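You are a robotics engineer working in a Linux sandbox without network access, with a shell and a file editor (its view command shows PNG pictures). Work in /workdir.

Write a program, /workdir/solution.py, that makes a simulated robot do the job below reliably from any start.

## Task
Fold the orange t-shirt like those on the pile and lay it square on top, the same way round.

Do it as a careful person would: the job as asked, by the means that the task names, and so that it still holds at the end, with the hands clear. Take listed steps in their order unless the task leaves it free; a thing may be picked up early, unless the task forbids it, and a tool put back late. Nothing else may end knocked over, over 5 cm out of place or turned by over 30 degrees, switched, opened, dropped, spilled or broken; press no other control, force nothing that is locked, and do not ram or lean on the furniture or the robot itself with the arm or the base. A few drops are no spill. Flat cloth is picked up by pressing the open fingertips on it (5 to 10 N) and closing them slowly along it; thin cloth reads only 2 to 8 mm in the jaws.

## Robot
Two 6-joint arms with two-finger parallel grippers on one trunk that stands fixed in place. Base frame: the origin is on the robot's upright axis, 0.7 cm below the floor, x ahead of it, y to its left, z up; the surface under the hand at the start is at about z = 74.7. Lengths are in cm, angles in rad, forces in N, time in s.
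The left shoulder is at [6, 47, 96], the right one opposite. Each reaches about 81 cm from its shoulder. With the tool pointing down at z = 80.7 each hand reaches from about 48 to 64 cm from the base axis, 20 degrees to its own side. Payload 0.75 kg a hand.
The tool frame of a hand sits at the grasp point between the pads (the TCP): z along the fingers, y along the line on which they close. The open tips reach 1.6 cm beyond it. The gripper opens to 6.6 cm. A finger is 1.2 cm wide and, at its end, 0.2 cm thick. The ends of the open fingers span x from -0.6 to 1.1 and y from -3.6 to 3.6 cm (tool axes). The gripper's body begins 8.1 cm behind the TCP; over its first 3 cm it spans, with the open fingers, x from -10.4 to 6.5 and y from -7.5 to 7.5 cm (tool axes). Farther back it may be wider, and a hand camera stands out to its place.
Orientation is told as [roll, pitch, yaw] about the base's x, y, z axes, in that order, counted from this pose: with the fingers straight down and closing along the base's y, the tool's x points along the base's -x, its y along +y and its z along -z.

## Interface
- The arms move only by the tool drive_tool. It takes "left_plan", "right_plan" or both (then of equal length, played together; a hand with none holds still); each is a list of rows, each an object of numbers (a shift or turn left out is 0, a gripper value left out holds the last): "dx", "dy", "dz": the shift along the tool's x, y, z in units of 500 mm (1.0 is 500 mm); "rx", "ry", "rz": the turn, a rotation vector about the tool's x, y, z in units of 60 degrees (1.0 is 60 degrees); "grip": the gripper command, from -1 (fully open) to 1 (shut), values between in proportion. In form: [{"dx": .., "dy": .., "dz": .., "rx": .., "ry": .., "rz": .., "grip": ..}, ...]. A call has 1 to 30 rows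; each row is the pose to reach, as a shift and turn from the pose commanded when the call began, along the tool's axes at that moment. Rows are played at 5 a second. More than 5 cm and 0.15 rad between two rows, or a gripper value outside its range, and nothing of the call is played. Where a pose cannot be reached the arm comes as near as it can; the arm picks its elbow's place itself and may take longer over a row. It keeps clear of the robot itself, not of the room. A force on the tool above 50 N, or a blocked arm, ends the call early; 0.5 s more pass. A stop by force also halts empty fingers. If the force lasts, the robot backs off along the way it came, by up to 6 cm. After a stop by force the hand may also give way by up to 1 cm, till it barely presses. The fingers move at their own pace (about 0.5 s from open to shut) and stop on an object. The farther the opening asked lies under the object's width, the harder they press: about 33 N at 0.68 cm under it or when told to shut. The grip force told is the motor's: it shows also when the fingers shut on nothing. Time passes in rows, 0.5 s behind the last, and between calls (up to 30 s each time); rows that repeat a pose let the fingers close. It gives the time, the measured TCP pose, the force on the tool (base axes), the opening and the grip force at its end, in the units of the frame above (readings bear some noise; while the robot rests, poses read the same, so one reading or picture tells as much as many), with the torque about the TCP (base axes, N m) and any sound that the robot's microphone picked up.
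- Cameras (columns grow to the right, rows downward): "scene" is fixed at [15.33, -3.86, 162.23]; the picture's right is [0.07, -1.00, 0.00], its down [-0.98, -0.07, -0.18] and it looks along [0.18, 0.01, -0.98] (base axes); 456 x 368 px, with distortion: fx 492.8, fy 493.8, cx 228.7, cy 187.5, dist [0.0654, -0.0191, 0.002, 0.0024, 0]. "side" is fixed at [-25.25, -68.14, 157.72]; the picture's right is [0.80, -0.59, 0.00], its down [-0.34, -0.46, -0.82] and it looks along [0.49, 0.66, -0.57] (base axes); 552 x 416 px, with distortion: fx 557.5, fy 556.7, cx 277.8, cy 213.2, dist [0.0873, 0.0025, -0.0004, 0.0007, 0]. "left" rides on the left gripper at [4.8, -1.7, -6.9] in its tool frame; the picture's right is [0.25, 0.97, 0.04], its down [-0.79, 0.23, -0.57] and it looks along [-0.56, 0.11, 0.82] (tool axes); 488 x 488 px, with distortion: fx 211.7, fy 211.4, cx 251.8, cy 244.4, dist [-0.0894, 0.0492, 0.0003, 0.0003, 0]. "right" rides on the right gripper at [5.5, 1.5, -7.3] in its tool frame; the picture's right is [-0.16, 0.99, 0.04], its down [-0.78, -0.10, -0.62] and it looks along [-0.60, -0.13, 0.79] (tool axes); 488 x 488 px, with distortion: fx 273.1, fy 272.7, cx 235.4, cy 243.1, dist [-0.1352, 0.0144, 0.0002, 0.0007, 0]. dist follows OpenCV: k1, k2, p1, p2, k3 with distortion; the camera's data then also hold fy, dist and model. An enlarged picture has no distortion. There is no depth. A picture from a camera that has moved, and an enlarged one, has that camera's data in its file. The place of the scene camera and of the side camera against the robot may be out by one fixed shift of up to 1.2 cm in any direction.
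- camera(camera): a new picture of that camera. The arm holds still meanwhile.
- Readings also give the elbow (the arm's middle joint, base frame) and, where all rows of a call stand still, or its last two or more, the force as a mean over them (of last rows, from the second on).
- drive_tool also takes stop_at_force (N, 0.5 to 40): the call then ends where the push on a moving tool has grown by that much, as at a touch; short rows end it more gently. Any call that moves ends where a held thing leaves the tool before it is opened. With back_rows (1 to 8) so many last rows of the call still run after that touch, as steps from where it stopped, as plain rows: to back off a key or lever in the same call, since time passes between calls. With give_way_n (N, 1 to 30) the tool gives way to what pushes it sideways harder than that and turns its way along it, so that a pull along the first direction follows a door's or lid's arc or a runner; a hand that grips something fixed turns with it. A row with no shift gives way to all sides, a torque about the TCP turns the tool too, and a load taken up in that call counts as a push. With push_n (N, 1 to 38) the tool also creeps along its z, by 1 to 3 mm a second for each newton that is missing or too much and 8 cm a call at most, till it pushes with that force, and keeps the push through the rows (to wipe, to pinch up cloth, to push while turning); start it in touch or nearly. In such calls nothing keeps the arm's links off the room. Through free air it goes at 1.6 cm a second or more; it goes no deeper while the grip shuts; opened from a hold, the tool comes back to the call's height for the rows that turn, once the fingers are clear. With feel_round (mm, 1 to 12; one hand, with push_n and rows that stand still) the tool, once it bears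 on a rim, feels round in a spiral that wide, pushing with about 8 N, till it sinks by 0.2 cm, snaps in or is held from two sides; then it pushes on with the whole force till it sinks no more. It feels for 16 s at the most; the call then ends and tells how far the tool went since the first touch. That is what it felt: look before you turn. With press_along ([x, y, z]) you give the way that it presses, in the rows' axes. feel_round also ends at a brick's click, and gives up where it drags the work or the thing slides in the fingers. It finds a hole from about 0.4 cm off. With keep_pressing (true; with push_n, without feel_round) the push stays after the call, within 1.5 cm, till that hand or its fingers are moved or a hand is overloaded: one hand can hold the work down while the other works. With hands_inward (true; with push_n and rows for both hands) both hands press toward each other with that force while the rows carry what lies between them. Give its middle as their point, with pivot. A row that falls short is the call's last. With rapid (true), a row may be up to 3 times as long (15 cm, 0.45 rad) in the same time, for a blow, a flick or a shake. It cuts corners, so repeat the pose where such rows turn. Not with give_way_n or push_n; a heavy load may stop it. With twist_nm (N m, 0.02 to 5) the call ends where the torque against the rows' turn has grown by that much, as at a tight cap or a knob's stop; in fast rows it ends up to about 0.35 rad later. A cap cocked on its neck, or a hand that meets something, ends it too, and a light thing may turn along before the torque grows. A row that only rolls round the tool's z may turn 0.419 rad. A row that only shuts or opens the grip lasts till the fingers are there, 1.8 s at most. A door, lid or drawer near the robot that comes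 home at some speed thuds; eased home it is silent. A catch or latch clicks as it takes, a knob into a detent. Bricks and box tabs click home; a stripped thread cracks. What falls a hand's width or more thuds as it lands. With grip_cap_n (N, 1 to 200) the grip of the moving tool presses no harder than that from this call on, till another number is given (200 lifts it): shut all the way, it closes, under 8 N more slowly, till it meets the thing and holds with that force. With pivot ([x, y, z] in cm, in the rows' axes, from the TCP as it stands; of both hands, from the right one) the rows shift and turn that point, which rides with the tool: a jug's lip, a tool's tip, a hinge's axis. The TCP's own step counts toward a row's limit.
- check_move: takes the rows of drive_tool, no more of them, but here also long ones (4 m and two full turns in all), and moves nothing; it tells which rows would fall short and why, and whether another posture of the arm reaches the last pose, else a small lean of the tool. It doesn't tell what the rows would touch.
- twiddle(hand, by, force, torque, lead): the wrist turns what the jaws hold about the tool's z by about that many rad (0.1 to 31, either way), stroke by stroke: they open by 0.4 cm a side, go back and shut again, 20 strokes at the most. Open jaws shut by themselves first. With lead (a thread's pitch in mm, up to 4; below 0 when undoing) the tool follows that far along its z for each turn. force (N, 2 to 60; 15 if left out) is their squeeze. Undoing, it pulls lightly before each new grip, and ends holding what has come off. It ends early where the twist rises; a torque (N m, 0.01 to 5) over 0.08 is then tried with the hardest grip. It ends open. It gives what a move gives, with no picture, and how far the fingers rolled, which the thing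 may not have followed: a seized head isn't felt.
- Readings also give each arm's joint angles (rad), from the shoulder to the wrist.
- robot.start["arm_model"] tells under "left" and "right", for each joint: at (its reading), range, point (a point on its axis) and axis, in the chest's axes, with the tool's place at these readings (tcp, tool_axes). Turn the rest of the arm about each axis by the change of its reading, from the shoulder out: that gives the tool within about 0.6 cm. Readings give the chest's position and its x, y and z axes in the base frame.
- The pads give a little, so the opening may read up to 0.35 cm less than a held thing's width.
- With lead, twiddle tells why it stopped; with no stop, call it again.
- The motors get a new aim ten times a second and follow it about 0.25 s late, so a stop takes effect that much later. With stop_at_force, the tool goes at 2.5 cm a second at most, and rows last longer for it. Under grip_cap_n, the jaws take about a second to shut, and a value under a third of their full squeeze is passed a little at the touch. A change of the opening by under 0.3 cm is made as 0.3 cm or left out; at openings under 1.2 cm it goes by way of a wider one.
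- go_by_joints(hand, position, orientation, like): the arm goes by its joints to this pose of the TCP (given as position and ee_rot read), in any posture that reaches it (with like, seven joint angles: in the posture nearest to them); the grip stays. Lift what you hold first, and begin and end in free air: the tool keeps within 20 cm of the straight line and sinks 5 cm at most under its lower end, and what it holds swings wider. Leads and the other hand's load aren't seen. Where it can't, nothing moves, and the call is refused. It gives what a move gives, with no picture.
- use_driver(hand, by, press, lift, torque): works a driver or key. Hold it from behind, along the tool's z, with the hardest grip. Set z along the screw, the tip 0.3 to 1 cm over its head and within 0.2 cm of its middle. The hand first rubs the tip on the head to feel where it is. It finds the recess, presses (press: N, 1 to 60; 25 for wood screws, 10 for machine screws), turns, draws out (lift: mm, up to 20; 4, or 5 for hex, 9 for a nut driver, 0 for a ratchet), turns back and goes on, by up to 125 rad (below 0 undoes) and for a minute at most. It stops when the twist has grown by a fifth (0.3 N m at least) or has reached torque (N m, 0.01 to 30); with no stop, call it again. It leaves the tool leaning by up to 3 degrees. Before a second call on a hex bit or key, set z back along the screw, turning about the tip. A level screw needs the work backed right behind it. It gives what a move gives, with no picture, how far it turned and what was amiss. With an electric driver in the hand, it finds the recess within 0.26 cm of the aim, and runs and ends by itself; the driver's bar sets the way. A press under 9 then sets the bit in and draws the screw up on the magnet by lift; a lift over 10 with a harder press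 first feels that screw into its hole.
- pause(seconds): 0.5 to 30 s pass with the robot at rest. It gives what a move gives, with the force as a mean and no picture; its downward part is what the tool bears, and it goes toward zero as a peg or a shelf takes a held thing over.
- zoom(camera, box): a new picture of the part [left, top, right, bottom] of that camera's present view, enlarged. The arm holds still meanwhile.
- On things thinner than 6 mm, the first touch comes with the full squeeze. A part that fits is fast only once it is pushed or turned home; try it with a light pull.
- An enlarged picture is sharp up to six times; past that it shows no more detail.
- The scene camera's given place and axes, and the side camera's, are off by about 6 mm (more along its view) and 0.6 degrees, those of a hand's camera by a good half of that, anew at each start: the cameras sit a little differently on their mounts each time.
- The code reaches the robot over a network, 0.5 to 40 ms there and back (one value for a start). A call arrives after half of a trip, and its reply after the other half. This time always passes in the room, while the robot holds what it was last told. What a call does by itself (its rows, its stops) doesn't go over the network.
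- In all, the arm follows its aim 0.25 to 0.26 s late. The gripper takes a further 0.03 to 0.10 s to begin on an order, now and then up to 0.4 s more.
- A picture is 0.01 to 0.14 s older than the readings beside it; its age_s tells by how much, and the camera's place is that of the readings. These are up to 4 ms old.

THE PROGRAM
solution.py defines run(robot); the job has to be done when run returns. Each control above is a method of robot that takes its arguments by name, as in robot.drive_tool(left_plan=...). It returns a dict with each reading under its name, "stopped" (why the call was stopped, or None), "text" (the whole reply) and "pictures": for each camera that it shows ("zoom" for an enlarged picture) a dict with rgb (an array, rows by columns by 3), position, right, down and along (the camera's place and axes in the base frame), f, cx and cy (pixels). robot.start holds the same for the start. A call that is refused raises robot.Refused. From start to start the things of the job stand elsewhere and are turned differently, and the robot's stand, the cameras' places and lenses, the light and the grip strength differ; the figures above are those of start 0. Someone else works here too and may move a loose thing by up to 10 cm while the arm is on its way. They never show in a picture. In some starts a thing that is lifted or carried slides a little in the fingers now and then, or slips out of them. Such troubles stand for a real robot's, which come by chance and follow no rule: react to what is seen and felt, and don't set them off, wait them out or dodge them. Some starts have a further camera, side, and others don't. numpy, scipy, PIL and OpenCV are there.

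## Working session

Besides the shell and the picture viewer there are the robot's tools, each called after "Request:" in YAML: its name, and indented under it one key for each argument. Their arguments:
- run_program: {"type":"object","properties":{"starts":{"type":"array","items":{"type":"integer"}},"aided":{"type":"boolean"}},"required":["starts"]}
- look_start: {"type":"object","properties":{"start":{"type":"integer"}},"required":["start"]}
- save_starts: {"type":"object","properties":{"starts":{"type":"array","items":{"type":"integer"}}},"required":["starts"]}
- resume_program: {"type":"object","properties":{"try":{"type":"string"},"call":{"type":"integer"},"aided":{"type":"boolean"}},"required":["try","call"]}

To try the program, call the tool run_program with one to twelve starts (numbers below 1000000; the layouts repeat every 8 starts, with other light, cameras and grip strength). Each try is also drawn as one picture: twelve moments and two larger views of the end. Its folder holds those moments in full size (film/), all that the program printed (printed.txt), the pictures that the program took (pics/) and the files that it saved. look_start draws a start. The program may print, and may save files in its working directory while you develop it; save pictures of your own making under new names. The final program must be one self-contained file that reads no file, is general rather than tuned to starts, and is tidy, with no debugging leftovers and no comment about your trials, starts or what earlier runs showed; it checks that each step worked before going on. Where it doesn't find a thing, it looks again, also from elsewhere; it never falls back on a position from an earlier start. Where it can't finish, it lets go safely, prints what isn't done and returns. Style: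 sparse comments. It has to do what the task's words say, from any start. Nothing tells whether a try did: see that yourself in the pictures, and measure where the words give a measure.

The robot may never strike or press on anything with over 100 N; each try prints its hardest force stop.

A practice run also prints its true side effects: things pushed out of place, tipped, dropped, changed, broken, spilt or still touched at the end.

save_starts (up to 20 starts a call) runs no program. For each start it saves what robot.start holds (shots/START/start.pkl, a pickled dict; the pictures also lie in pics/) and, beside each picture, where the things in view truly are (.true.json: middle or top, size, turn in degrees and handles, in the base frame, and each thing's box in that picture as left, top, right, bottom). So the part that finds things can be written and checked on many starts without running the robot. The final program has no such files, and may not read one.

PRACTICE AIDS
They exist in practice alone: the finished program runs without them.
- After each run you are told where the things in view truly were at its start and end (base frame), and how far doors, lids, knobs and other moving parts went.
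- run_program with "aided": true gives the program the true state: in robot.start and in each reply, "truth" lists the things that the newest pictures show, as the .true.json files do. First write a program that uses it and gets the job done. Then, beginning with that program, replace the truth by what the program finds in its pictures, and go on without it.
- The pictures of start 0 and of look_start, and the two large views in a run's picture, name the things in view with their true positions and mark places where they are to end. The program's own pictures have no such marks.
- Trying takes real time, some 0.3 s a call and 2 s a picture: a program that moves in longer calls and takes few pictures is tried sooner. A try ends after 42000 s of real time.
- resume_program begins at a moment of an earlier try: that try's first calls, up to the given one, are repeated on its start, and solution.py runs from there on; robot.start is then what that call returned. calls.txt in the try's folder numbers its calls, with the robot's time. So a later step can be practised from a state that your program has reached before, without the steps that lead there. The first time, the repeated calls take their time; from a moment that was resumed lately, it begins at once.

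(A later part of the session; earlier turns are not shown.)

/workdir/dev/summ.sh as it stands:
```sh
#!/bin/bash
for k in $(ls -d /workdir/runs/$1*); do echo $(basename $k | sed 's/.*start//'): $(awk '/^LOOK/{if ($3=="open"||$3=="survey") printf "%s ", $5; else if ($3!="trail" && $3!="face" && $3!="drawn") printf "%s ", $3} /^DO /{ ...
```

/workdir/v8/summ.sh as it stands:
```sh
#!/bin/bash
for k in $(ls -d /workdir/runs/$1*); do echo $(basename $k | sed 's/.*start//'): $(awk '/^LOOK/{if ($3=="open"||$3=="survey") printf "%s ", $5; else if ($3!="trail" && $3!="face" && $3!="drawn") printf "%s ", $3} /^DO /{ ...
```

```bash
cd /workdir/runs; for k in 055*; do echo "== $k"; grep -E "^(CHECK|PRE|MISPLACED|SETBACK|MISSED|half|strip|packet)" $k/log.txt | cut -c1-170; done
```

```text
== 055_start144
half [[7.6, 7.6, 7.7, 7.9, 8.2, 8.5, 8.5], [8.5, 8.5, 8.4, 8.2, 8.0, 7.9, 7.8]] 8.513363671703816
strip [73.3   0.12] 1.1954417621751372 widths [15.6 16.5 17.  17.3 17.5 17.5 17.2 16.9 16.1 16.1 16.2 16.3 16.3] middles [ 0.1   0.05  0.    0.05  0.15  0.05 -0.1  -0.25 
packet [55.67  1.24] -3.0198905877159095 size 23.3 16.8 fill 0.96 [[11.3, 12.0, 11.4, 11.3, 11.3, 11.8, 12.3, 10.6], [-11.3, -11.4, -11.3, -11.4, -11.3, -11.2, -11.1, -11
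packet [52.1  21.33] -97.18243521753281 size 24.3 17.3 fill 0.97 [[12.4, 12.3, 12.3, 12.2, 12.4, 12.6, 12.5, 11.1], [-11.7, -11.9, -11.8, -12.1, -11.8, -11.8, -11.6, -11.
packet [39.87 21.57] 178.83873732594023 size 24.5 17.2 fill 0.96 [[11.3, 12.5, 12.5, 12.4, 12.4, 12.6, 12.7, 11.3], [-12.1, -12.2, -12.2, -11.9, -11.9, -11.7, -11.6, -11.
MISPLACED lime [-5.42  0.14] sides [10.9 -8.2] [10.83 -8.67] bounds [1.9  0.27] [False  True]
MISPLACED lime [-1.13 -0.03] sides [10.9 -8.2] [10.83 -9.12] bounds [ 1.9  -0.19] [False  True]
MISPLACED lime [-4.48 -0.4 ] sides [10.9 -8.2] [10.83 -9.66] bounds [ 1.9  -0.73] [False  True]
CHECK [0.37 0.07] [0.37 0.42] [-4.18 -0.38] [2.1  5.1  0.21]
CHECK [0.67 0.05] [0.58 0.32] [-4.13  0.03] [1.8  4.95 0.14]
CHECK [0.46 0.37] [ 0.78 -0.08] [-4.26  0.87] [1.8  4.65 0.18]
== 055_start145
SETBACK a hand has no hold of the cloth
half [[8.0, 8.1, 8.3, 8.4, 8.4, 8.5, 8.4], [9.0, 8.6, 8.3, 7.9, 7.5, 7.4, 7.8]] 8.610306994563274
strip [74.67  1.68] 3.3888292943726697 widths [17.1 17.9 18.4 18.7 18.4 18.3 17.8 17.5 17.  16.8 16.2 16.  16.5] middles [ 0.55  0.15 -0.1  -0.25 -0.3  -0.05 -0.1  -0.15 
packet [55.41  0.73] 5.921098121066927 size 24.0 17.7 fill 0.95 [[11.5, 11.5, 11.5, 11.9, 12.5, 12.9, 11.6, 9.1], [-11.8, -11.8, -11.9, -11.9, -11.9, -11.7, -11.5, -11.5]
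packet [53.16 19.75] -86.07114654767436 size 25.1 19.0 fill 0.94 [[12.3, 12.4, 12.5, 12.7, 13.2, 13.6, 12.0, 8.5], [-11.7, -12.1, -12.2, -12.3, -12.4, -12.2, -12.2, -12.2
packet [40.35 19.99] -175.59027125533237 size 25.6 18.1 fill 0.94 [[12.1, 12.2, 12.3, 12.7, 13.2, 13.7, 11.8, 8.6], [-12.3, -12.7, -12.6, -12.5, -12.5, -12.5, -12.7, -12.
MISPLACED lime [-4.6  -0.73] sides [11.2 -8.3] [ 11.26 -11.3 ] bounds [ 2.26 -2.3 ] [False  True]
MISPLACED lime [-3.76  1.3 ] sides [11.2 -8.3] [11.2  -9.24] bounds [ 2.2  -0.24] [False  True]
CHECK [-0.33  1.09] [2.74 0.34] [-3.93  1.31] [1.2  5.55 0.27]
PRE the shirt sticks out from the pile
CHECK [-0.17  1.66] [2.65 0.  ] [-3.89  2.08] [1.2  5.4  0.19]
PRE the shirt sticks out from the pile
CHECK [-0.17  1.67] [ 2.66 -0.05] [-3.89  2.99] [1.5 4.8 0.2]
SETBACK the print does not lie as on the pile
== 055_start146
half [[4.5, 4.8, 5.0, 5.2, 5.5, 5.7, 5.9], [9.4, 9.3, 9.3, 9.3, 9.1, 8.8, 8.9]] 8.676936540438916
SETBACK a sleeve is not folded in
SETBACK a hand has no hold of the cloth
== 055_start147
half [[7.9, 8.0, 8.1, 8.1, 8.1, 8.1, 8.1], [9.3, 9.1, 9.1, 9.1, 8.8, 8.5, 8.4]] 8.8981527816064
strip [75.28  0.15] 0.8975087042850712 widths [17.4 18.1 18.3 18.3 17.9 17.1 17.1 17.1 17.1 17.1 16.9 16.5 17.6] middles [ 0.6   0.35  0.25  0.15 -0.05 -0.35 -0.15 -0.15 
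packet [55.41 -2.13] 6.939144026155636 size 23.3 18.4 fill 0.95 [[9.6, 11.7, 11.9, 11.7, 11.7, 11.9, 12.3, 11.6], [-10.8, -11.0, -11.3, -11.5, -11.6, -11.5, -11.5, -11.3]
packet [54.95 19.34] -82.61293699849189 size 24.5 19.0 fill 0.95 [[11.5, 12.8, 12.5, 12.2, 12.3, 12.6, 12.8, 11.5], [-11.2, -11.5, -11.7, -11.7, -11.8, -11.9, -11.9, -11.
packet [41.73 21.27] -174.7206031734374 size 24.9 18.7 fill 0.94 [[10.1, 12.3, 12.8, 12.5, 12.6, 12.8, 12.9, 12.7], [-12.1, -12.0, -12.1, -12.0, -11.8, -12.0, -12.0, -11.
MISPLACED lime [-2.64 -0.38] sides [ 9.57 -9.55] [10.18 -9.56] bounds [0.38 0.24] [ True False]
MISPLACED lime [-2.64 -1.07] sides [ 9.57 -9.55] [10.58 -9.56] bounds [0.78 0.24] [ True False]
CHECK [0.86 1.21] [ 0.43 -0.07] [-2.77 -1.12] [2.4  6.15 0.32]
PRE the shirt does not lie evenly
CHECK [0.73 1.51] [0.26 0.39] [-2.44 -1.12] [2.25 6.3  0.32]
PRE the shirt does not lie evenly
CHECK [1.11 1.37] [0.42 0.33] [-2.6  -1.65] [2.25 5.25 0.19]
== 055_start148
half [[8.7, 8.6, 8.7, 8.7, 9.5, 9.4, 8.2], [3.0, 2.8, 0.9, 0.2, 0.9, 2.8, 3.5]] 8.690363956470351
SETBACK a sleeve is not folded in
half [[3.5, 3.8, 3.9, 4.0, 3.6, 3.9, 3.9], [7.0, 7.1, 7.1, 6.9, 6.6, 6.4, 6.4]] 8.690363956470351
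SETBACK a sleeve is not folded in
== 055_start149
half [[10.2, 10.2, 10.2, 10.0, 10.0, 9.7, 9.3], [9.4, 9.2, 9.2, 9.3, 9.3, 9.3, 9.2]] 8.627828690303955
strip [73.62  2.68] 1.2616324153858236 widths [16.6 18.2 19.5 19.9 20.1 20.3 20.1 19.9 19.5 19.3 19.4 19.3 18.7] middles [-0.2  -0.3  -0.25 -0.15 -0.05 -0.05 -0.05  0.05 
packet [53.86  2.07] 0.4021957226896071 size 23.2 19.3 fill 0.95 [[11.0, 12.1, 12.3, 10.8, 11.2, 11.8, 12.0, 12.1], [-11.0, -11.0, -11.0, -11.0, -11.1, -11.2, -11.2, -11.
packet [53.22 21.94] -89.76467804842842 size 23.4 20.1 fill 0.96 [[11.5, 12.3, 12.2, 11.7, 11.7, 11.7, 11.9, 11.7], [-10.8, -11.0, -11.0, -11.1, -11.2, -11.4, -11.4, -11.
packet [40.62 22.15] 178.51133287157978 size 23.5 19.7 fill 0.96 [[11.6, 12.0, 12.5, 11.7, 11.7, 11.9, 12.0, 12.0], [-11.4, -11.4, -11.3, -11.3, -11.4, -11.4, -11.4, -11.
MISPLACED lime [-2.54 -1.75] sides [9.99  nan] [9.99  nan] bounds [-0.36   nan] [False False]
MISPLACED lime [-6.04 -0.66] sides [9.99  nan] [10.52   nan] bounds [0.17  nan] [ True False]
MISPLACED lime [-1.69 -1.07] sides [9.99  nan] [9.99  nan] bounds [-0.36   nan] [False False]
CHECK [ 3.21 -0.37] [-0.2   1.41] [-1.32 -1.23] [2.1  4.8  0.24]
PRE the print does not lie as on the pile
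CHECK [ 3.16 -0.04] [-0.2   1.22] [-1.2  -1.04] [1.8  4.8  0.21]
PRE the print does not lie as on the pile
CHECK [3.16 0.07] [-0.2   1.03] [-1.34 -0.47] [1.95 4.5  0.2 ]
SETBACK the shirt sticks out from the pile
== 055_start150
== 055_start151
half [[8.7, 8.6, 8.4, 8.2, 8.2, 8.0, 7.7], [10.7, 10.5, 10.2, 9.9, 9.7, 9.3, 9.0]] 8.712806690192428
strip [71.31 -1.92] 0.6070867201678486 widths [15.3 16.2 17.1 17.9 18.6 19.3 19.5 19.4 19.4 18.9 18.4 17.9 17. ] middles [ 0.45  0.3   0.05  0.05  0.   -0.05 -0.25 -0.1  
packet [54.23 -2.13] 3.400255971430616 size 24.4 18.1 fill 0.94 [[11.5, 13.3, 12.8, 13.0, 13.0, 12.3, 12.0, 10.1], [-10.8, -11.0, -11.1, -11.3, -11.6, -12.0, -11.7, -11.4
packet [53.21 20.77] -89.14056330730375 size 25.2 18.8 fill 0.94 [[11.8, 12.1, 12.7, 13.4, 14.1, 13.1, 12.9, 11.7], [-11.2, -11.5, -11.8, -11.9, -12.2, -12.1, -11.8, -11.
packet [41.06 21.32] 177.69793743027796 size 25.3 18.6 fill 0.94 [[12.0, 12.5, 12.7, 13.3, 14.3, 13.4, 12.9, 12.0], [-11.4, -11.8, -12.0, -12.1, -12.1, -12.0, -11.7, -11.
MISPLACED lime [-3.62 -1.33] sides [ 9.43 -9.51] [  9.43 -13.97] bounds [-0.79 -3.76] [False  True]
MISPLACED lime [-4.1   1.63] sides [ 9.43 -9.51] [  9.5  -10.71] bounds [-0.72 -0.49] [False  True]
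CHECK [ 0.56 -0.14] [1.47 1.41] [-3.89  1.64] [2.55 5.1  0.22]
CHECK [0.77 0.85] [1.67 1.01] [-4.02  2.63] [2.25 4.35 0.13]
PRE the print does not lie as on the pile
CHECK [0.57 1.24] [1.86 0.21] [-4.39  3.5 ] [2.1  4.05 0.14]
SETBACK the print does not lie as on the pile
== 055_start152
SETBACK a hand has no hold of the cloth
SETBACK a hand has no hold of the cloth
half [[4.5, 4.5, 4.5, 4.6, 4.5, 4.5, 4.4], [10.3, 10.2, 9.9, 9.7, 9.6, 9.6, 9.5]] 8.729926101258163
SETBACK a sleeve is not folded in
half [[9.6, 9.5, 9.3, 9.1, 9.1, 9.0, 9.0], [10.5, 10.4, 10.2, 10.0, 9.8, 9.7, 9.4]] 8.729926101258163
strip [72.84  0.43] -0.5618654041564535 widths [19.  19.5 19.8 20.1 20.3 20.2 20.  20.  19.6 19.4 19.1 18.6 18.1] middles [ 0.6   0.35  0.5   0.35  0.45  0.1  -0.1  -0.2 
packet [57.34  0.2 ] 0.4254636535243691 size 24.0 20.4 fill 0.94 [[9.9, 12.6, 12.9, 12.2, 11.8, 11.6, 11.9, 12.2], [-11.4, -11.5, -11.5, -11.5, -11.5, -11.7, -11.6, -11.4
packet [52.63 22.4 ] -85.36518069295958 size 24.2 22.1 fill 0.93 [[10.9, 12.7, 12.2, 12.1, 12.5, 12.6, 12.7, 10.7], [-11.2, -11.4, -11.5, -11.6, -11.7, -11.8, -11.6, -11.
SETBACK the shirt is not folded to size
SETBACK a hand has no hold of the cloth
== 055_start153
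half [[8.0, 7.8, 7.8, 7.8, 7.6, 7.6, 7.6], [9.4, 9.0, 8.7, 8.5, 8.3, 8.0, 7.6]] 8.590332005312243
strip [74.39 -0.15] 1.63849836861615 widths [14.1 15.3 16.2 17.2 17.5 17.7 17.9 17.7 17.3 16.6 16.3 15.7 14.9] middles [ 0.05 -0.05 -0.1   0.   -0.35 -0.15 -0.15 -0.15 -0
packet [54.45 -1.33] 4.022412051928331 size 22.9 16.3 fill 0.96 [[11.0, 11.8, 11.7, 11.6, 11.8, 12.2, 12.9, 8.7], [-10.5, -10.6, -10.8, -10.9, -10.9, -11.0, -10.9, -11.0]
SETBACK the shirt is not folded to size
half [[8.5, 8.5, 8.2, 8.2, 7.9, 7.7, 7.6], [7.4, 7.4, 7.3, 7.4, 7.3, 7.4, 7.0]] 8.612169754716115
strip [73.17  1.58] 0.6639385955659209 widths [12.7 14.2 14.5 15.6 16.2 16.4 16.5 16.5 16.3 16.1 15.5 15.3 14.8] middles [ 0.55  0.5   0.65  0.5  -0.    0.1   0.25 -0.05 
packet [54.68  1.4 ] 0.8174094335473973 size 24.4 15.4 fill 0.98 [[7.3, 13.0, 12.8, 12.8, 12.4, 12.2, 12.9, 5.0], [-10.4, -11.5, -11.7, -11.7, -11.7, -11.8, -11.8, -11.7]
SETBACK the shirt is not folded to size
== 055_start154
half [[9.8, 9.8, 9.9, 9.7, 9.7, 9.7, 9.6], [7.5, 7.4, 7.5, 7.5, 7.5, 7.7, 7.6]] 8.60402466740132
strip [74.77  5.2 ] 4.079751533406305 widths [17.  17.3 18.  18.5 18.6 18.4 18.  17.7 17.5 17.3 17.2 17.2 17.2] middles [ 0.5   0.35  0.3   0.25  0.3   0.2  -0.   -0.15 -
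packet [53.49  3.  ] 5.010807950493911 size 23.8 18.3 fill 0.94 [[10.7, 12.5, 12.8, 12.6, 10.5, 10.8, 11.4, 11.5], [-11.1, -11.1, -11.2, -11.2, -11.2, -11.2, -11.2, -11.3
packet [54.11 21.95] -90.36833001115552 size 23.6 19.7 fill 0.96 [[12.0, 12.2, 12.4, 12.1, 11.9, 11.7, 11.3, 10.7], [-11.1, -11.2, -11.2, -11.4, -11.6, -11.6, -11.6, -11.
packet [40.98 22.76] -176.84361643218108 size 24.0 18.4 fill 0.96 [[12.0, 12.3, 12.6, 12.5, 11.9, 11.7, 12.2, 11.0], [-11.1, -11.4, -11.6, -11.6, -11.7, -11.8, -11.7, -11
MISPLACED lime [-1.92  3.11] sides [9.46  nan] [7.65  nan] bounds [nan nan] [False False]
MISPLACED lime [-4.28  1.31] sides [9.46  nan] [9.46  nan] bounds [-0.45   nan] [False False]
CHECK [ 0.76 -0.14] [-0.56  0.84] [-3.84  1.17] [2.25 6.15 0.28]
CHECK [ 0.77 -0.14] [-0.75  0.85] [-3.54  1.19] [1.95 5.1  0.19]
CHECK [0.97 0.2 ] [-0.75  0.85] [-3.52  1.31] [2.1  4.65 0.15]
== 055_start155
half [[10.1, 9.8, 9.9, 9.8, 9.7, 9.5, 9.4], [8.4, 8.3, 8.2, 8.2, 8.3, 8.4, 8.7]] 8.885767243106045
strip [72.24  3.1 ] -0.44337962649347357 widths [16.1 16.9 17.3 17.5 17.9 18.1 18.  17.9 17.9 18.  18.  18.3 18.2] middles [ 1.45  1.25  0.95  0.65  0.45  0.35  0.2  -0.0
packet [51.11  3.38] -1.8860055035192747 size 23.0 18.5 fill 0.97 [[10.5, 11.6, 11.8, 11.3, 11.3, 11.5, 11.9, 11.7], [-11.2, -11.1, -11.2, -11.2, -11.1, -11.2, -11.2, -11
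packet [53.29 19.13] -83.39563827219737 size 24.5 19.6 fill 0.95 [[11.4, 13.0, 12.3, 12.1, 12.2, 12.5, 12.9, 11.8], [-11.3, -11.6, -11.8, -12.1, -12.0, -12.0, -11.8, -11.
packet [40.91 21.52] -179.61632290504636 size 24.6 18.6 fill 0.96 [[11.5, 12.7, 12.8, 12.4, 12.3, 12.5, 12.7, 12.2], [-11.4, -11.8, -11.9, -12.0, -12.0, -12.0, -11.8, -11
MISPLACED lime [-2.64  0.32] sides [10.05 -9.09] [10.78 -9.21] bounds [0.98 0.59] [ True False]
MISPLACED lime [-4.18 -0.33] sides [10.05 -9.09] [10.32 -9.75] bounds [0.52 0.05] [False  True]
CHECK [0.53 0.6 ] [1.45 1.9 ] [-3.89 -0.47] [2.4  5.25 0.25]
CHECK [0.32 0.4 ] [1.45 1.1 ] [-3.51 -0.62] [1.95 5.4  0.22]
CHECK [0.29 0.37] [1.44 1.09] [-3.7  -0.31] [1.95 4.5  0.19]
```

```bash
cd /workdir/runs; for k in 055_start146 055_start148 055_start152 055_start153; do echo "== $k"; grep -E "^(BODY|sleeve|over|half|SETBACK|MISSED|pinch|DO fold)" $k/log.txt | grep -B12 -E "^half" | cut -c1-200; done; cd ../dev; ./summ.sh 054; ./summ.sh 053
```

```text
== 055_start146
BODY [31.49 -0.03] -1 fit 1.00 surplus 0 [22.16 25.55] [1.04 1.29] [2.77 3.63] False
DO fold
sleeve 1 [[-17.   16.5]] 8.676936540438916 [[59.9   0.27]]
pinch left [61.41 15.89] -91 [ -5. -15.   0.]
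over [[-0.0, -0.4, 8.0]]
over [[0.5, 0.2, 6.3]]
over [[0.0, 0.2, 1.7]]
sleeve -1 [[-18.5 -19.9]] 8.676936540438916 [[58.43  1.99]]
pinch right [ 59.2  -20.47] 89 [ 5. -2. -1.]
over [[-0.1, 0.4, 12.6]]
over [[0.3, -0.5, 7.9]]
over [[0.3, -0.3, 2.8]]
half [[4.5, 4.8, 5.0, 5.2, 5.5, 5.7, 5.9], [9.4, 9.3, 9.3, 9.3, 9.1, 8.8, 8.9]] 8.676936540438916
== 055_start148
BODY [28.35 -0.62] 1 fit 1.00 surplus 0 [23.83 23.04] [-0.81 -0.85] [3.43 1.6 ] False
DO fold
sleeve 1 [[-14.5  17.8]] 8.690363956470351 [[59.25 -0.54]]
pinch left [60.16 17.69] -89 [-5. -9.  2.]
over [[0.0, -0.7, 10.6]]
over [[0.5, 0.7, 6.5]]
over [[0.1, 0.1, 2.2]]
sleeve -1 [[-14.  -17.1]] 8.690363956470351 [[59.75 -0.4 ]]
pinch right [ 61.22 -17.19] 91 [  5. -12.  -0.]
over [[0.2, 0.3, 8.6]]
over [[0.2, -0.2, 6.5]]
over [[0.2, -0.1, 2.8]]
half [[8.7, 8.6, 8.7, 8.7, 9.5, 9.4, 8.2], [3.0, 2.8, 0.9, 0.2, 0.9, 2.8, 3.5]] 8.690363956470351
--
BODY [28.47 -0.09] 1 fit 1.00 surplus 0 [25.79 23.27] [-2.25 -2.53] [3.17 2.87] False
DO fold
sleeve 1 [[-18.5  14.3]] 8.690363956470351 [[55.33  3.37]]
pinch left [56.37 14.6 ] -89 [-5. -2.  1.]
over [[-0.4, -0.0, 8.0]]
over [[0.6, 0.3, 6.1]]
over [[-0.1, -0.1, 2.2]]
sleeve -1 [[-14.5 -17.4]] 8.690363956470351 [[59.37  0.36]]
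pinch right [ 60.81 -17.04] 91 [  5. -10.  -0.]
over [[-0.1, 0.2, 8.8]]
over [[0.5, -0.1, 7.2]]
over [[0.1, -0.4, 2.3]]
half [[3.5, 3.8, 3.9, 4.0, 3.6, 3.9, 3.9], [7.0, 7.1, 7.1, 6.9, 6.6, 6.4, 6.4]] 8.690363956470351
== 055_start152
BODY [26.67 -1.03] -1 fit 1.00 surplus 0 [23.2  24.26] [-2.09 -0.46] [2.8  3.53] False
DO fold
sleeve 1 [[-15.   18.2]] 8.729926101258163 [[57.04 -2.53]]
pinch left [58.71 16.38] -91 [-5. -5. -1.]
over [[-0.0, -0.6, 10.7]]
over [[0.4, 0.5, 7.2]]
over [[-0.1, 0.1, 1.8]]
sleeve -1 [[-13.  -19.6]] 8.729926101258163 [[59.11  0.3 ]]
pinch right [ 59.77 -21.46] 89 [ 5. -2. -2.]
over [[-0.3, 0.6, 11.6]]
over [[0.5, -0.6, 7.6]]
over [[0.0, -0.3, 2.5]]
half [[4.5, 4.5, 4.5, 4.6, 4.5, 4.5, 4.4], [10.3, 10.2, 9.9, 9.7, 9.6, 9.6, 9.5]] 8.729926101258163
--
BODY [25.79  0.27] 1 fit 1.00 surplus 0 [23.31 22.91] [-1.66 -0.57] [2.7 2.5] False
DO fold
sleeve 1 [[-13.   19.9]] 8.729926101258163 [[58.22 -1.78]]
pinch left [59.15 20.57] -89 [-5.  0.  1.]
over [[0.0, -0.5, 13.4]]
over [[0.4, 0.5, 5.6]]
over [[0.1, 0.2, 1.9]]
sleeve -1 [[-13.5 -18.2]] 8.729926101258163 [[57.68  1.39]]
pinch right [ 59.1  -17.54] 91 [ 5. -5.  0.]
over [[-0.2, 0.5, 11.4]]
over [[0.4, -0.6, 7.5]]
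over [[0.1, -0.1, 2.6]]
half [[9.6, 9.5, 9.3, 9.1, 9.1, 9.0, 9.0], [10.5, 10.4, 10.2, 10.0, 9.8, 9.7, 9.4]] 8.729926101258163
== 055_start153
BODY [27.24 -0.05] 0 fit 1.00 surplus 0 [26.41 20.19] [-1.44 -0.7 ] [2.43 3.27] False
DO fold
sleeve 1 [[-15.5  20.1]] 8.590332005312243 [[57.15 -2.94]]
pinch left [58.32 20.08] -90 [-5.  0.  0.]
over [[-0.1, -0.2, 11.5]]
over [[0.3, 0.4, 7.1]]
over [[0.4, 0.1, 2.0]]
sleeve -1 [[-12.5 -16.3]] 8.590332005312243 [[60.14 -0.89]]
pinch right [ 61.36 -16.31] 90 [  5. -12.  -1.]
over [[-0.4, 0.2, 7.5]]
over [[0.2, -0.2, 6.2]]
over [[0.4, -0.2, 3.1]]
half [[8.0, 7.8, 7.8, 7.8, 7.6, 7.6, 7.6], [9.4, 9.0, 8.7, 8.5, 8.3, 8.0, 7.6]] 8.590332005312243
--
BODY [27.3  -0.04] 2 fit 1.00 surplus 0 [21.71 20.15] [0.1  0.54] [3.   3.03] False
DO fold
sleeve 1 [[-12.5  17.8]] 8.612169754716115 [[60.2  0.4]]
pinch left [60.83 18.81] -88 [-5. -7.  2.]
over [[0.0, -0.2, 10.8]]
over [[0.3, 0.4, 7.3]]
over [[-0.0, 0.1, 1.6]]
sleeve -1 [[-13.5 -16.5]] 8.612169754716115 [[59.21  0.22]]
pinch right [ 60.9  -15.51] 92 [  5. -12.   1.]
over [[0.1, 0.5, 8.8]]
over [[0.3, -0.4, 5.9]]
over [[0.2, 0.1, 3.3]]
half [[8.5, 8.5, 8.2, 8.2, 7.9, 7.7, 7.6], [7.4, 7.4, 7.3, 7.4, 7.3, 7.4, 7.0]] 8.612169754716115
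132: 324 room L 421 L 1059 C 1339 H 1634 fold half strip packet packet packet [SETBACK an arm could not follow] 311 room L 447 L [FAILED the shirt is not folded] pushed [DONE] 97min
133: 306 room L 573 L 1219 H across 1720 fold half strip packet packet packet lain lain lain top pushed [DONE] 119min
134: 278 room L 468 L 1036 C 1215 H across 1603 H 1505 L 943 L 1231 H 1611 H 1598 fold half strip packet packet packet [MISSED] packet lain lain top pushed [DONE] 143min
135: 269 L 534 L 1327 H across 1733 fold half strip [SETBACK the sides are not folded to width] 936 L 639 L 1230 C 1275 H across [FAILED the shirt is not folded] [DONE] 92min
136: 306 room L 705 L 1099 C 1251 H across 1666 fold half strip packet packet packet lain top pushed pushed [DONE] 113min
137: 370 room L 640 L 1187 C 1259 H across 1717 fold half strip packet packet packet lain lain top [SETBACK the shirt does not lie evenly] [FAILED the shirt does not lie evenly] pushed [DONE] 113min
138: 334 room L 560 L 970 L 1192 C 1258 H 1636 H across 1685 fold half strip packet packet packet lain lain lain top [SETBACK the shirt sticks out from the pile] [FAILED the shirt sticks out from the pile] pushed pushed [DONE] 131min
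139: 268 L 493 L 1039 L 1220 H across 1677 fold half strip packet packet packet lain top [SETBACK the hem sticks out beyond the collar] [FAILED the hem sticks out beyond the collar] pushed [DONE] 112min
140: 328 room L 516 L 1174 H 1747 fold half strip packet packet packet lain top pushed pushed [DONE] 95min
141: 311 room L 569 L 1177 H 1779 H across 1633 H 1723 fold half strip packet packet [SETBACK the shirt is not folded to size] 540 room L 452 L [FAILED the shirt is not folded] pushed [DONE] 99min
142: 268 room L 539 L 890 L 1240 H 1705 fold half strip packet packet packet [MISSED] packet lain lain top pushed [DONE] 120min
143: 265 L 607 L 906 C 1156 H 1729 H across 1700 fold half strip packet packet packet lain top [SETBACK the hem sticks out beyond the collar] [FAILED the hem sticks out beyond the collar] pushed pushed [DONE] 114min
120: 304 room L 591 L 1126 L 1194 C 1270 [SETBACK a hand has no hold of the cloth] 1213 C 1272 H across 1542 H 1540 H 1678 [FAILED out of time] 79min
121: 369 room L [SETBACK an arm could not follow] 424 L 587 L 1044 L 1253 H across 1622 fold half strip packet packet packet lain lain top clear clear [FAILED cleared] 132min
122: 337 room L [SETBACK a hand has no hold of the cloth] 354 L 718 L 1052 L 1076 C 1244 H 1702 fold half strip packet packet packet lain top [SETBACK the shirt sticks out from the pile] clear clear 223 [FAILED out of time] 119min
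123: 267 L 430 L 1292 L 1177 C 1223 H across 1640 fold half strip packet packet packet lain top [SETBACK the shirt does not lie evenly] clear clear 239 [FAILED out of time] 125min
124: 329 room L 426 L 1290 H 1761 fold half strip packet packet packet lain top [SETBACK the shirt sticks out from the pile] clear clear 242 [FAILED out of time] 105min
125: 299 room L 642 L 1196 H across 1678 H 1750 fold half strip packet packet packet lain lain top [SETBACK the shirt sticks out from the pile] clear clear 230 [FAILED out of time] 134min
126: 274 room L 630 L 1301 H across 1654 fold half strip packet packet packet lain lain top clear clear [FAILED cleared] 122min
127: 263 L [SETBACK a hand has no hold of the cloth] 260 L 626 L 1146 L 1290 H 1737 fold half strip packet packet packet lain lain lain top [SETBACK the shirt sticks out from the pile] clear clear 246 [FAILED out of time] 129min
128: 303 room L 573 L 1254 C 1264 H across 1649 H 1672 fold half strip packet packet [SETBACK the shirt is not folded to size] 493 [FAILED out of time] 90min
129: 349 room L 388 L 976 C 1365 H across 1478 C 1283 H 1641 fold half strip packet packet packet [MISSED] packet [MISSED] packet [MISSED] [SETBACK the hands do not get all layers of the folded shirt] 447 [FAILED out of time] 112min
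130: 317 room L 658 L 969 L 947 L 1021 C 1239 H 1701 fold half [SETBACK a sleeve is not folded in] 724 C 1057 L 994 [FAILED out of time] 83min
131: 273 L 469 L 1020 L 1114 L 1243 H across 1557 C 1326 C 1352 H 1730 [FAILED out of time] 77min
```

```bash
cd /workdir/dev; cat job.py; cat last.py rows.py; grep -E "^(BODY|DO)" ../runs/055_start150/log.txt | cut -c1-200
```

```text
STATIONS = ((34, 21, 119, -.035), (37.5, 20, 120, .15), (41, 19, 120, .34))
PILE_STATIONS = ((44, 44, 120, .3), (36, 46, 119, 0))
SEARCH_STATIONS = ((54, 36, 118, .45), (48, 13, 116, .4))
FOLDED = Block((0, 0), 0, 21.5, 19.5, 5.6)
THIN = .1
BITE = 3.9
import os, re; VAR = int(np.random.default_rng().integers(1000)); log('VAR', VAR, os.getcwd())  #D


class Failed(Exception):
    """The job cannot be finished."""


class Setback(Exception):
    """A step did not work; the shirt has to be looked at anew."""


class Missed(Setback):
    """A pinch caught nothing; the shirt still lies as it did."""


def expect(condition, trouble, kind=Setback):
    if not condition:
        raise kind(trouble)


class Bench:
    """Looking at the table, and the ways in which the hands handle cloth on it."""

    def __init__(self, robot):
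        self.robot, self.rig = robot, Rig(robot)
        self.hands = self.left, self.right = self.rig.hands
        self.pile, self.home, self.covered, self.misses = None, None, False, []
        self.count = 0; self.truth = {}  #D

    def tiles(self, camera):
        rows, columns = self.robot.start['pictures'][camera]['rgb'].shape[:2]
        w, h = columns // 2 + 6, rows // 2 + 6
        boxes = [[u, v, u + w, v + h] for v in ((0, rows - h) if camera == 'scene' else (0,)) for u in (0, columns - w)]
        replies = [self.robot.zoom(camera=camera, box=box) for box in boxes]
        self.truth.update({(t['name'], round(t['top_z']) if 'folded' in t['name'] else 0): t for r in replies for t in r.get('truth') or []})  #D
        return [reply['pictures']['zoom'] for reply in replies]

    def park(self, hands):
        routes = {}
        for hand in hands:
            raised, home = at(hand.pos, max(hand.pos[2], 100)), np.array([30, 45 * hand.side, 112])
            routes[hand] = [(raised, hand.unrolled), ((raised + home) / 2, upright(hand.outward(raised))), (home, DOWN, OPEN)]
        if not self.rig.move(routes):
            for hand in hands:
                hand.pos, hand.rot = routes[hand][-1][:2]
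        for hand in hands:
            self.rig.settle(hand)

    def shoot(self, further):
        self.truth = {}  #D
        self.park(self.hands)
        views = [View(self.tiles('scene'))]
        for station in STATIONS + further:
            x, y, z, tilt = station
            hands = [self.right] if station in PILE_STATIONS else self.hands
            self.rig.move({h: [((x, y * h.side, z), upright(0, tilt))] for h in hands}, rest=1)
            views += [View(self.tiles(h.name), (h.seen_pos, h.seen_rot)) for h in hands]
        return views

    def survey(self):
        """Line the cameras up, find the table by sight and touch, and find the pile."""
        self.known = views = self.shoot(PILE_STATIONS)
        z, links = register(views, [], 74.7, 2)
        self.table = find_table(views, np.concatenate([pairs[:, 0] for _, _, pairs in links]))
        self.top = polygon(self.table)
        for view in views:
            view.classify(z, self.top)
        self.z = self.touch(views, z)
        log('table z %.2f stereo %.2f' % (self.z, z), self.table.round(0).tolist())  #D
        self.rig.floor = self.z - .6
        links = register(views, [], self.z, .1, rough=False)[1]
        log('links', [sum(len(p) for a, b, p in links if v in (a, b)) for v in views])  #D
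        sight = self.interpret(views, 'survey')
        self.home = self.pile.pose
        return sight

    def touch(self, views, z):
        room = ndimage.distance_transform_edt(self.top & ~np.any([v.cloth for v in views], 0)) / SCALE
        hand = self.left
        spot = GRID.reshape(-1, 2)[np.argmax(np.minimum(room, 10) - .3 * abs(distance(GRID, hand.shoulder[:2]) - 46) - 9 * (GRID[..., 0] < 32))]
        self.rig.move({hand: [(at(spot, z + 20), DOWN), (at(spot, z + TIP + 4), DOWN)]})
        for _ in range(4):
            self.rig.move({hand: [(at(spot, z + TIP - 5), DOWN)]}, step=.5, stop_at_force=6)
            height = hand.seen_pos[2]
            self.rig.move({hand: [(hand.pos - .4 * UP, DOWN)]})
            if hand.seen_pos[2] > height - .25:
                self.rig.move({hand: [(at(spot, z + 20), DOWN)]})
                return height - TIP
        raise Failed('the table was not felt')

    def look(self, tag, further=()):
        views = self.shoot(further)
        for view, known in zip(views, self.known):
            view.error = known.error
        register(views[len(self.known):], self.known, self.z, .01)
        return self.interpret(views, tag)

    def glance(self, tag):
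        """A look with the fixed camera alone, while the hands stay where they are."""
        view = View(self.tiles('scene'))
        view.error = self.known[0].error
        view.classify(self.z, self.top)
        sight = Sight([view], self.z, self.top, self.pile)
        self.dump(sight, tag)  #D
        return sight

    def interpret(self, views, tag):
        for view in views:
            view.classify(self.z, self.top)
        pile = follow_block(views, self.z, self.pile) if self.covered else find_block(views, self.z, FOLDED, self.pile and self.pile.centre)
        if pile and (not self.pile or self.pile.guessed or distance(pile.centre, self.pile.centre) > 1.5 or len(views) >= len(self.known)):
            self.pile = pile
            log('pile', pile.centre, round(np.degrees(pile.angle)), np.array([pile.length, pile.width, pile.height]))  #D
        sight = Sight(views, self.z, self.top, self.pile)
        missing = 'pile' if not self.pile or self.pile.guessed else 'shirt' if sight.area < 100 and not self.covered else None
        if self.pile: self.dump(sight, tag)  #D
        if missing and len(views) <= len(self.known):
            return self.look(tag, PILE_STATIONS + SEARCH_STATIONS)
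        expect(not missing, f'the {missing} was not found', Failed)
        return sight

    def dump(self, sight, tag):  #D
        self.count += 1; V = sight.views  #D
        self.tee = self.truth.get(('orange t-shirt', 0)); t = self.tee or {}  #D
        log('LOOK', self.count, tag, 'area %.0f' % sight.area, t.get('own_corners'), t.get('neck'), t.get('lies_open'), 'real %.0f' % (time.time() - T0))  #D
        slabs = sorted((t for t in self.truth.values() if 'folded' in t['name']), key=lambda t: -t['top_z']); log(' slabs', [t['centre'][:2] for t in slabs])  #D
        if self.covered and slabs and t: P = Pose(*slabs[0]['centre'][:2], self.pile.angle); log(' true', P.local(np.array(t['corners'])[:, :2]).round(1).tolist(), 'pile', P.local(np.array(slabs[0]['corners'])[:, :2]).round(1).tolist(), 'neck', P.local(t['neck'][:2]), 'thick %.1f' % (t['top_z'] - slabs[0]['top_z']))  #D
        pack = [([{k: (cv2.imencode('.jpg', v, [cv2.IMWRITE_JPEG_QUALITY, 96])[1] if k == 'rgb' else v) for k, v in tile.items()} for tile in v.tiles], v.tool, v.error) for v in V]  #D
        pickle.dump(dict(views=pack, z=self.z, table=self.table, pile=self.pile.__dict__, truth=list(self.truth.values()), mask=np.packbits(sight.mask)), open('look%02d_%s.pkl' % (self.count, tag), 'wb'))  #D
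        W = [v.seen * (1 / (1 + (distance(GRID, v.origin[:2]) / (v.origin[2] - self.z) * 3) ** 2)) ** 4 * (v.rgb.max(2) > 40) for v in V]  #D
        im = (sum(v.rgb * w[..., None] for v, w in zip(V, W)) / np.maximum(sum(W), 1e-12)[..., None]).clip(0, 255).astype('u1')  #D
        cv2.imwrite('look%02d_%s.jpg' % (self.count, tag), im[..., ::-1])  #D

    def snap(self, tag, camera, point, size):  #D
        r_ = self.robot.camera(camera=camera); c = r_['pictures'][camera]; d = np.asarray(point) - c['position']; w = d @ c['along']  #D
        u, v, r = c['cx'] + c['f'] * (d @ c['right']) / w, c['cy'] + c['f'] * (d @ c['down']) / w, min(c['f'] * size / 2 / abs(w), 180)  #D
        u, v = np.clip(u, r, c['rgb'].shape[1] - r), np.clip(v, r, c['rgb'].shape[0] - r)  #D
        im = self.robot.zoom(camera=camera, box=[int(u - r), int(v - r), int(u + r), int(v + r)])['pictures']['zoom']['rgb']  #D
        t = next((t for t in r_.get('truth') or [] if 'own_corners' in t), None); t and log(' snap', tag, t['own_corners'], t['neck'], [h.gap for h in self.hands])  #D
        self.count += 1; cv2.imwrite('snap%02d_%s.jpg' % (self.count, tag), (im if camera in ('scene', 'side') else im[::-1, ::-1])[..., ::-1])  #D

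    def watch(self, hand, eye, target):  #D
        d = np.subtract(target, eye); far = distance(hand.pos, eye) > 1  #D
        if far: self.rig.move({hand: [(at(eye, 104), upright(heading(d), .3), OPEN), (eye, upright(heading(d), np.pi / 2 + np.arcsin(unit(d)[2]) - .1))]})  #D

    def peek(self, tag, always=False):  #D
        if always:  #D
            c = (self.left.fingertips + self.right.fingertips) / 2  #D
            self.snap(tag, 'scene', at(c, (c[2] + self.z) / 2), 40)  #D
            for h in self.hands: self.snap(tag, h.name, h.fingertips, 16)  #D
        elif tag in ('hung', 'lifted', 'above', 'half', 'lain'):  #D
            c = (self.left.fingertips + self.right.fingertips) / 2  #D
            self.snap(tag, 'side' if 'side' in self.robot.start['pictures'] else 'scene', at(c, (c[2] + self.z) / 2), 60 if tag in ('hung', 'taut') else 44)  #D

    def near_edge(self, *ys):
        return np.interp(ys, self.table[[0, 3], 1], self.table[[0, 3], 0]).max()

    @property
    def hem_line(self):
        return max(self.near_edge(-14, 14) + 1.5, 26.5)

    @property
    def pile_edge(self):
        return self.pile.corners()[:, 1].max()

    def carry(self, *stages, **options):
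        """Move hands that hold cloth through stages, each of which has a pose for every hand."""
        expect(self.rig.move({h: [stage[h] for stage in stages] for h in stages[0]}, **options), 'an arm could not follow')
        self.check_hold(stages[0])

    def check_hold(self, hands, kind=Setback):
        expect(all(THIN < h.gap < 2.5 for h in hands), 'a hand has no hold of the cloth', kind)

    def pinch_rot(self, hand, spot, way):
        """If reach allows, the sweeping finger touches first and the arm has room to press."""
        for lean, depth in ((.08, 2), (0, 0)):
            rot = hand.pinching([at(xy, self.z - depth) for xy in (spot, spot - 2.6 * way)], way, lean)
            if rot is not None:
                return rot

    def pinch(self, grips, gap=4.6, rots=None, tries=2):
        """grips: for each hand the spot where its fingers are to meet, and the way in which one of them sweeps there."""
        rots, sweeps, above = dict(rots or {}), {}, {}
        for hand, (spot, way) in grips.items():
            rot = rots.setdefault(hand, self.pinch_rot(hand, spot, way))
            log('pinch', hand.name, spot, round(np.degrees(heading(way))), None if rot is None else np.degrees(Rot.from_matrix(rot @ DOWN.T).as_euler('xyz')).round())  #D
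            expect(rot is not None, 'the cloth is out of reach')
            sweeps[hand] = gap / 2 * at(rot[:2, 1] * (1 if rot[:2, 1] @ way > 0 else -1), -abs(rot[2, 1]))
            above[hand] = at(spot, self.z) - sweeps[hand] - (TIP + .9) * rot[:, 2]

        # Coming from behind takes up the joints' friction before the sweep begins.
        behind = {h: above[h] - 2 * unit(at(sweeps[h], 0)) for h in grips}
        routes = {h: [(behind[h] + 14 * UP, rots[h], opening(gap)), (behind[h] + 3.3 * UP, rots[h])] for h in grips}
        self.misses += [spot for spot, _ in grips.values()]
        expect(self.rig.move(routes, rest=1), 'an arm could not get to the cloth')
        self.rig.steer({h: (above[h], rots[h]) for h in grips})
        self.press([{h: (h.pos + t * sweeps[h], h.rot, opening((1 - t) * gap)) for h in grips} for t in (0, 0, *np.linspace(0, 1, 7), 1)], 6)
        empty = {h: (spot + 1.6 * way, way) for h, (spot, way) in grips.items() if h.gap <= THIN}
        self.misses[-len(grips):] = [grips[h][0] for h in empty]
        if empty and tries > 1:
            self.let_go(empty)
            self.pinch(empty, gap, rots, tries - 1)
        self.check_hold(grips, Missed)

    def press(self, rows, force):
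        before = {h: h.seen_pos - h.pos for h in rows[0]}
        if self.rig.play(rows, push_n=force):
            for hand in before:
                hand.pos = hand.pos + hand.rot[:, 2] * (.2 - (hand.lag + before[hand]) @ hand.rot[:, 2])
                hand.adrift = True

    def stroke(self, hand, rows, force):
        """Set the fingertips down and keep them pressed through these rows."""
        pos, rot, grip = rows[0]
        expect(self.rig.move({hand: [(pos + 12 * UP, rot, grip), (pos + 3.5 * UP, rot)]}, rest=1), 'an arm could not get to the cloth')
        self.rig.steer({hand: (pos + .5 * UP, rot)})
        offset = hand.pos - pos - min(.3 * force, 1.2) * UP
        path = [{hand: (hand.pos, hand.rot, hand.grip)}]
        for pos, rot, grip in rows[:1] * 2 + rows:
            path += between(path[-1], {hand: (pos + offset, hand.reaching(pos + offset, rot, .3), grip)}, 4.9, .148)
        self.press(path[:30], force)

    def lift_off(self, hands):
        self.rig.move({h: [(h.pos - at(h.lag, -3), None), (h.pos - at(h.lag, -12), None)] for h in hands}, step=2)

    def slide(self, hand, poses, height, force):
        """Slide folded cloth with the open fingertips, pressed on it and led through these poses."""
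        farthest = max(poses, key=lambda p: distance(p.origin, hand.shoulder[:2]))
        yaw = hand.outward(farthest.origin) - farthest.angle
        stages = [{hand: (at(p.origin, self.z + height + TIP), upright(yaw + p.angle), OPEN)} for p in poses]
        rows = stages[:1] + [row for a, b in zip(stages, stages[1:]) for row in between(a, b, 2, .12)]
        self.stroke(hand, [row[hand] for row in rows], force)
        self.lift_off([hand])

    def let_go(self, hands, gap=4.5):
        self.rig.move({h: [(None, None, opening(gap)), (None, None), (h.pos + 10 * UP, None)] for h in hands})

    def release(self):
        """Open both hands, after setting down what they still carry, away from the pile."""
        holder = next((h for h in self.hands if h.grip > .9 and h.gap > THIN and h.seen_pos[2] > self.z + (5 if self.covered else 16)), None)
        others = [h for h in self.hands if h is not holder]
        self.let_go(others, JAWS)
        self.park(others)
        if holder:
            spot = (42, 26) if holder is self.left else (38, 11)
            rot = upright(holder.outward(spot))
            self.rig.move({holder: [(at(holder.pos, self.z + 45), holder.unrolled), (at(spot, self.z + 45), rot), (at(spot, self.z + 9), rot)]})
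            self.let_go([holder], JAWS)
            self.park([holder])
exec(open('/workdir/dev/off.py').read())
import re
# last.py RUN px spec,spec.. [starts]: a column per start; spec = tag:size[:index]; best view
def best(d,c,size,px,h,ang=0):
    V=load_views(d); g=c+np.moveaxis(np.mgrid[size/2:-size/2:px*1j,size/2:-size/2:px*1j],0,-1)@frame(ang); out=[]
    for v in V:
        rays=np.float32(v.rays(g.reshape(-1,2),d['z']+h)).reshape(px,px,3); im=np.zeros((px,px,3),'u1')
        for t in v.tiles:
            u,w=project(t,rays); ok=(u>1)&(w>1)&(u<t['rgb'].shape[1]-2)&(w<t['rgb'].shape[0]-2); im[ok]=cv2.remap(t['rgb'],u,w,cv2.INTER_LINEAR)[ok]
        k=px//8; out.append(((im.max(2)>35)[k:-k,k:-k].mean()-.25*distance(v.origin[:2],c)/(v.origin[2]-d['z'])+.03*(v.tool is None),im))
    return np.ascontiguousarray(max(out,key=lambda o:o[0])[1][...,::-1])
if __name__=='__main__':
  px=int(sys.argv[2]); cols=[]
  for D in sorted(sum((glob.glob(f'/workdir/runs/{r}_*') for r in sys.argv[1].split(',')),[])):
    k=D.split('start')[-1]
    if sys.argv[4:] and k not in sys.argv[4:]: continue
    fs=sorted(glob.glob(D+'/look*.pkl'),key=lambda f:int(f.split('/look')[1].split('_')[0])); tags=[f.split('_')[-1][:-4] for f in fs]; ims=[]
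    for spec in sys.argv[3].split(','):
        tag,size,*i=spec.split(':'); m=[f for f,t,n in zip(fs,tags,tags[1:]+['']) if (t==tag and (n!=tag or tag!='packet')) or (tag=='flat' and t=='open' and n=='half')]
        try: f=m[int(i[0]) if i else -1]
        except IndexError: ims.append(np.zeros((px,px,3),'u1')); continue
        d=pickle.load(open(f,'rb')); mk=np.unpackbits(d['mask']).reshape(GRID.shape[:2])>0
        top=tag in('lain','top','clear','pushed'); c=d['pile']['centre'] if top or not mk.any() else (GRID[mk].max(0)+GRID[mk].min(0))/2
        im=best(d,c,float(size),px,7 if top else 1,d['pile']['angle'] if top else 0); cv2.putText(im,k+' '+f.split('look')[-1][:-4],(2,12),0,.45,(255,255,255),1); ims.append(im)
    if any(i.any() for i in ims): cols.append(np.vstack(ims))
  n=int(os.environ.get('COLS',len(cols))); cols+=[cols[0]*0]*(-len(cols)%n)
  cv2.imwrite('/workdir/m.png',np.vstack([np.hstack(cols[i:i+n]) for i in range(0,len(cols),n)]))
import sys,glob,cv2,numpy as np,re
# rows.py RUN regex px every offset [starts]: a row of snaps per start
n=int(sys.argv[3]); rows=[]
for D in sorted(sum((glob.glob(f'/workdir/runs/{r}_*') for r in sys.argv[1].split(',')),[])):
    k=D.split('start')[-1]
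    if sys.argv[6:] and k not in sys.argv[6:]: continue
    fs=[f for f in sorted(glob.glob(D+'/snap*.jpg'),key=lambda f:int(f.split('snap')[1].split('_')[0])) if re.search(sys.argv[2],f.split('/')[-1])][int(sys.argv[5])::int(sys.argv[4])]; ims=[]
    for f in fs:
        im=cv2.resize(cv2.imread(f),(n,n),interpolation=cv2.INTER_AREA); cv2.putText(im,k+' '+f.split('snap')[-1][:-4],(2,12),0,.45,(255,255,255),1); ims.append(im)
    if ims: rows.append(ims)
m=max(map(len,rows)); cv2.imwrite('/workdir/m.png',np.vstack([np.hstack(r+[r[0]*0]*(m-len(r))) for r in rows]))
DO loosen
DO loosen
BODY [ 47.55 -12.09] 117 fit 0.61 surplus 21 [11.61 17.11] [7.2  4.71] [9.23 8.43] False
DO lay_taut
BODY [64.61 -3.4 ] 172 fit 0.91 surplus 0 [23.46 22.89] [8.93 6.9 ] [ 1.  -0.8] False
DO open_out
BODY [27.19  2.26] 3 fit 0.98 surplus 0 [19.29 22.8 ] [1.8  3.29] [1.77 2.33] False
DO open_out
BODY [27.21  1.77] -1 fit 0.87 surplus 3 [20.9  21.47] [2.97 3.74] [1.5  1.37] False
DO open_out
BODY [27.26  2.07] 2 fit 0.71 surplus 12 [21.85 20.86] [3.64 5.06] [1.37 1.87] False
DO lay_taut
BODY [65.16  1.13] 179 fit 0.86 surplus 0 [21.97 27.68] [8.03 7.35] [0.73 0.07] False
DO open_out
BODY [27.7  2.4] 1 fit 0.89 surplus 6 [23.22 22.35] [2.41 3.97] [1.67 2.4 ] False
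DO open_out
BODY [27.02  2.14] 1 fit 0.75 surplus 11 [21.41 22.65] [2.75 4.02] [1.73 2.  ] False
DO lay_taut
BODY [64.2  -0.76] 171 fit 0.92 surplus 0 [24.88 24.91] [8.42 6.53] [ 0.9  -1.23] False
DO open_out
BODY [28.57  1.46] 1 fit 0.86 surplus 9 [29.67 22.6 ] [1.59 3.04] [1.37 2.3 ] False
DO open_out
BODY [28.62  1.11] 5 fit 0.99 surplus 0 [19.93 23.93] [2.59 3.88] [1.73 2.6 ] False
DO open_out
BODY [27.4   1.96] 3 fit 0.89 surplus 0 [20.22 23.73] [2.93 4.47] [1.63 2.77] False
DO lay_taut
BODY [65.71 -1.84] 173 fit 0.86 surplus 0 [23.59 26.75] [8.29 6.21] [ 1.4  -0.87] False
DO open_out
BODY [28.79  1.81] 4 fit 0.92 surplus 4 [21.81 22.8 ] [2.78 4.02] [2.   2.03] False
DO open_out
BODY [28.5   1.87] 1 fit 0.86 surplus 2 [21.5  22.15] [3.76 4.7 ] [1.43 1.9 ] False
DO open_out
BODY [28.17  0.48] 7 fit 0.93 surplus 0 [20.51 22.97] [4.4  5.34] [1.9  2.33] False
DO lay_taut
BODY [64.8  1. ] 173 fit 0.85 surplus 0 [24.3  24.62] [7.98 6.35] [ 1.13 -1.2 ] False
DO open_out
BODY [27.83  1.5 ] 2 fit 0.94 surplus 1 [24.71 23.31] [1.83 3.25] [1.33 2.57] False
DO open_out
BODY [27.54  0.99] 1 fit 0.95 surplus 2 [20.94 22.28] [2.51 3.76] [1.6  2.23] False
DO open_out
BODY [27.53  0.86] 2 fit 0.89 surplus 8 [20.61 23.24] [3.3  4.39] [1.7 2.3] False
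DO lay_taut
DONE
```

```bash
cd /workdir/dev; python3 last.py 055 330 flat:62:0,half:62:0,flat:62:1,half:62:1 146 148 152 153 && cp ../m.png ../m1.png; python3 - <<'E'
import cv2,glob,numpy as np
fs=sorted(glob.glob('/workdir/runs/055_start150/look*_open.jpg'))
print(len(fs), cv2.imread(fs[0]).shape)
E
python3 last.py 055 330 open:66:2,open:66:3,open:66:4,open:66:7 150; python3 -c "
import cv2,numpy as np
cv2.imwrite('/workdir/m.png',np.hstack([cv2.imread('/workdir/m1.png'),cv2.imread('/workdir/m.png')]))"
```

```text
21 (380, 680, 3)
```

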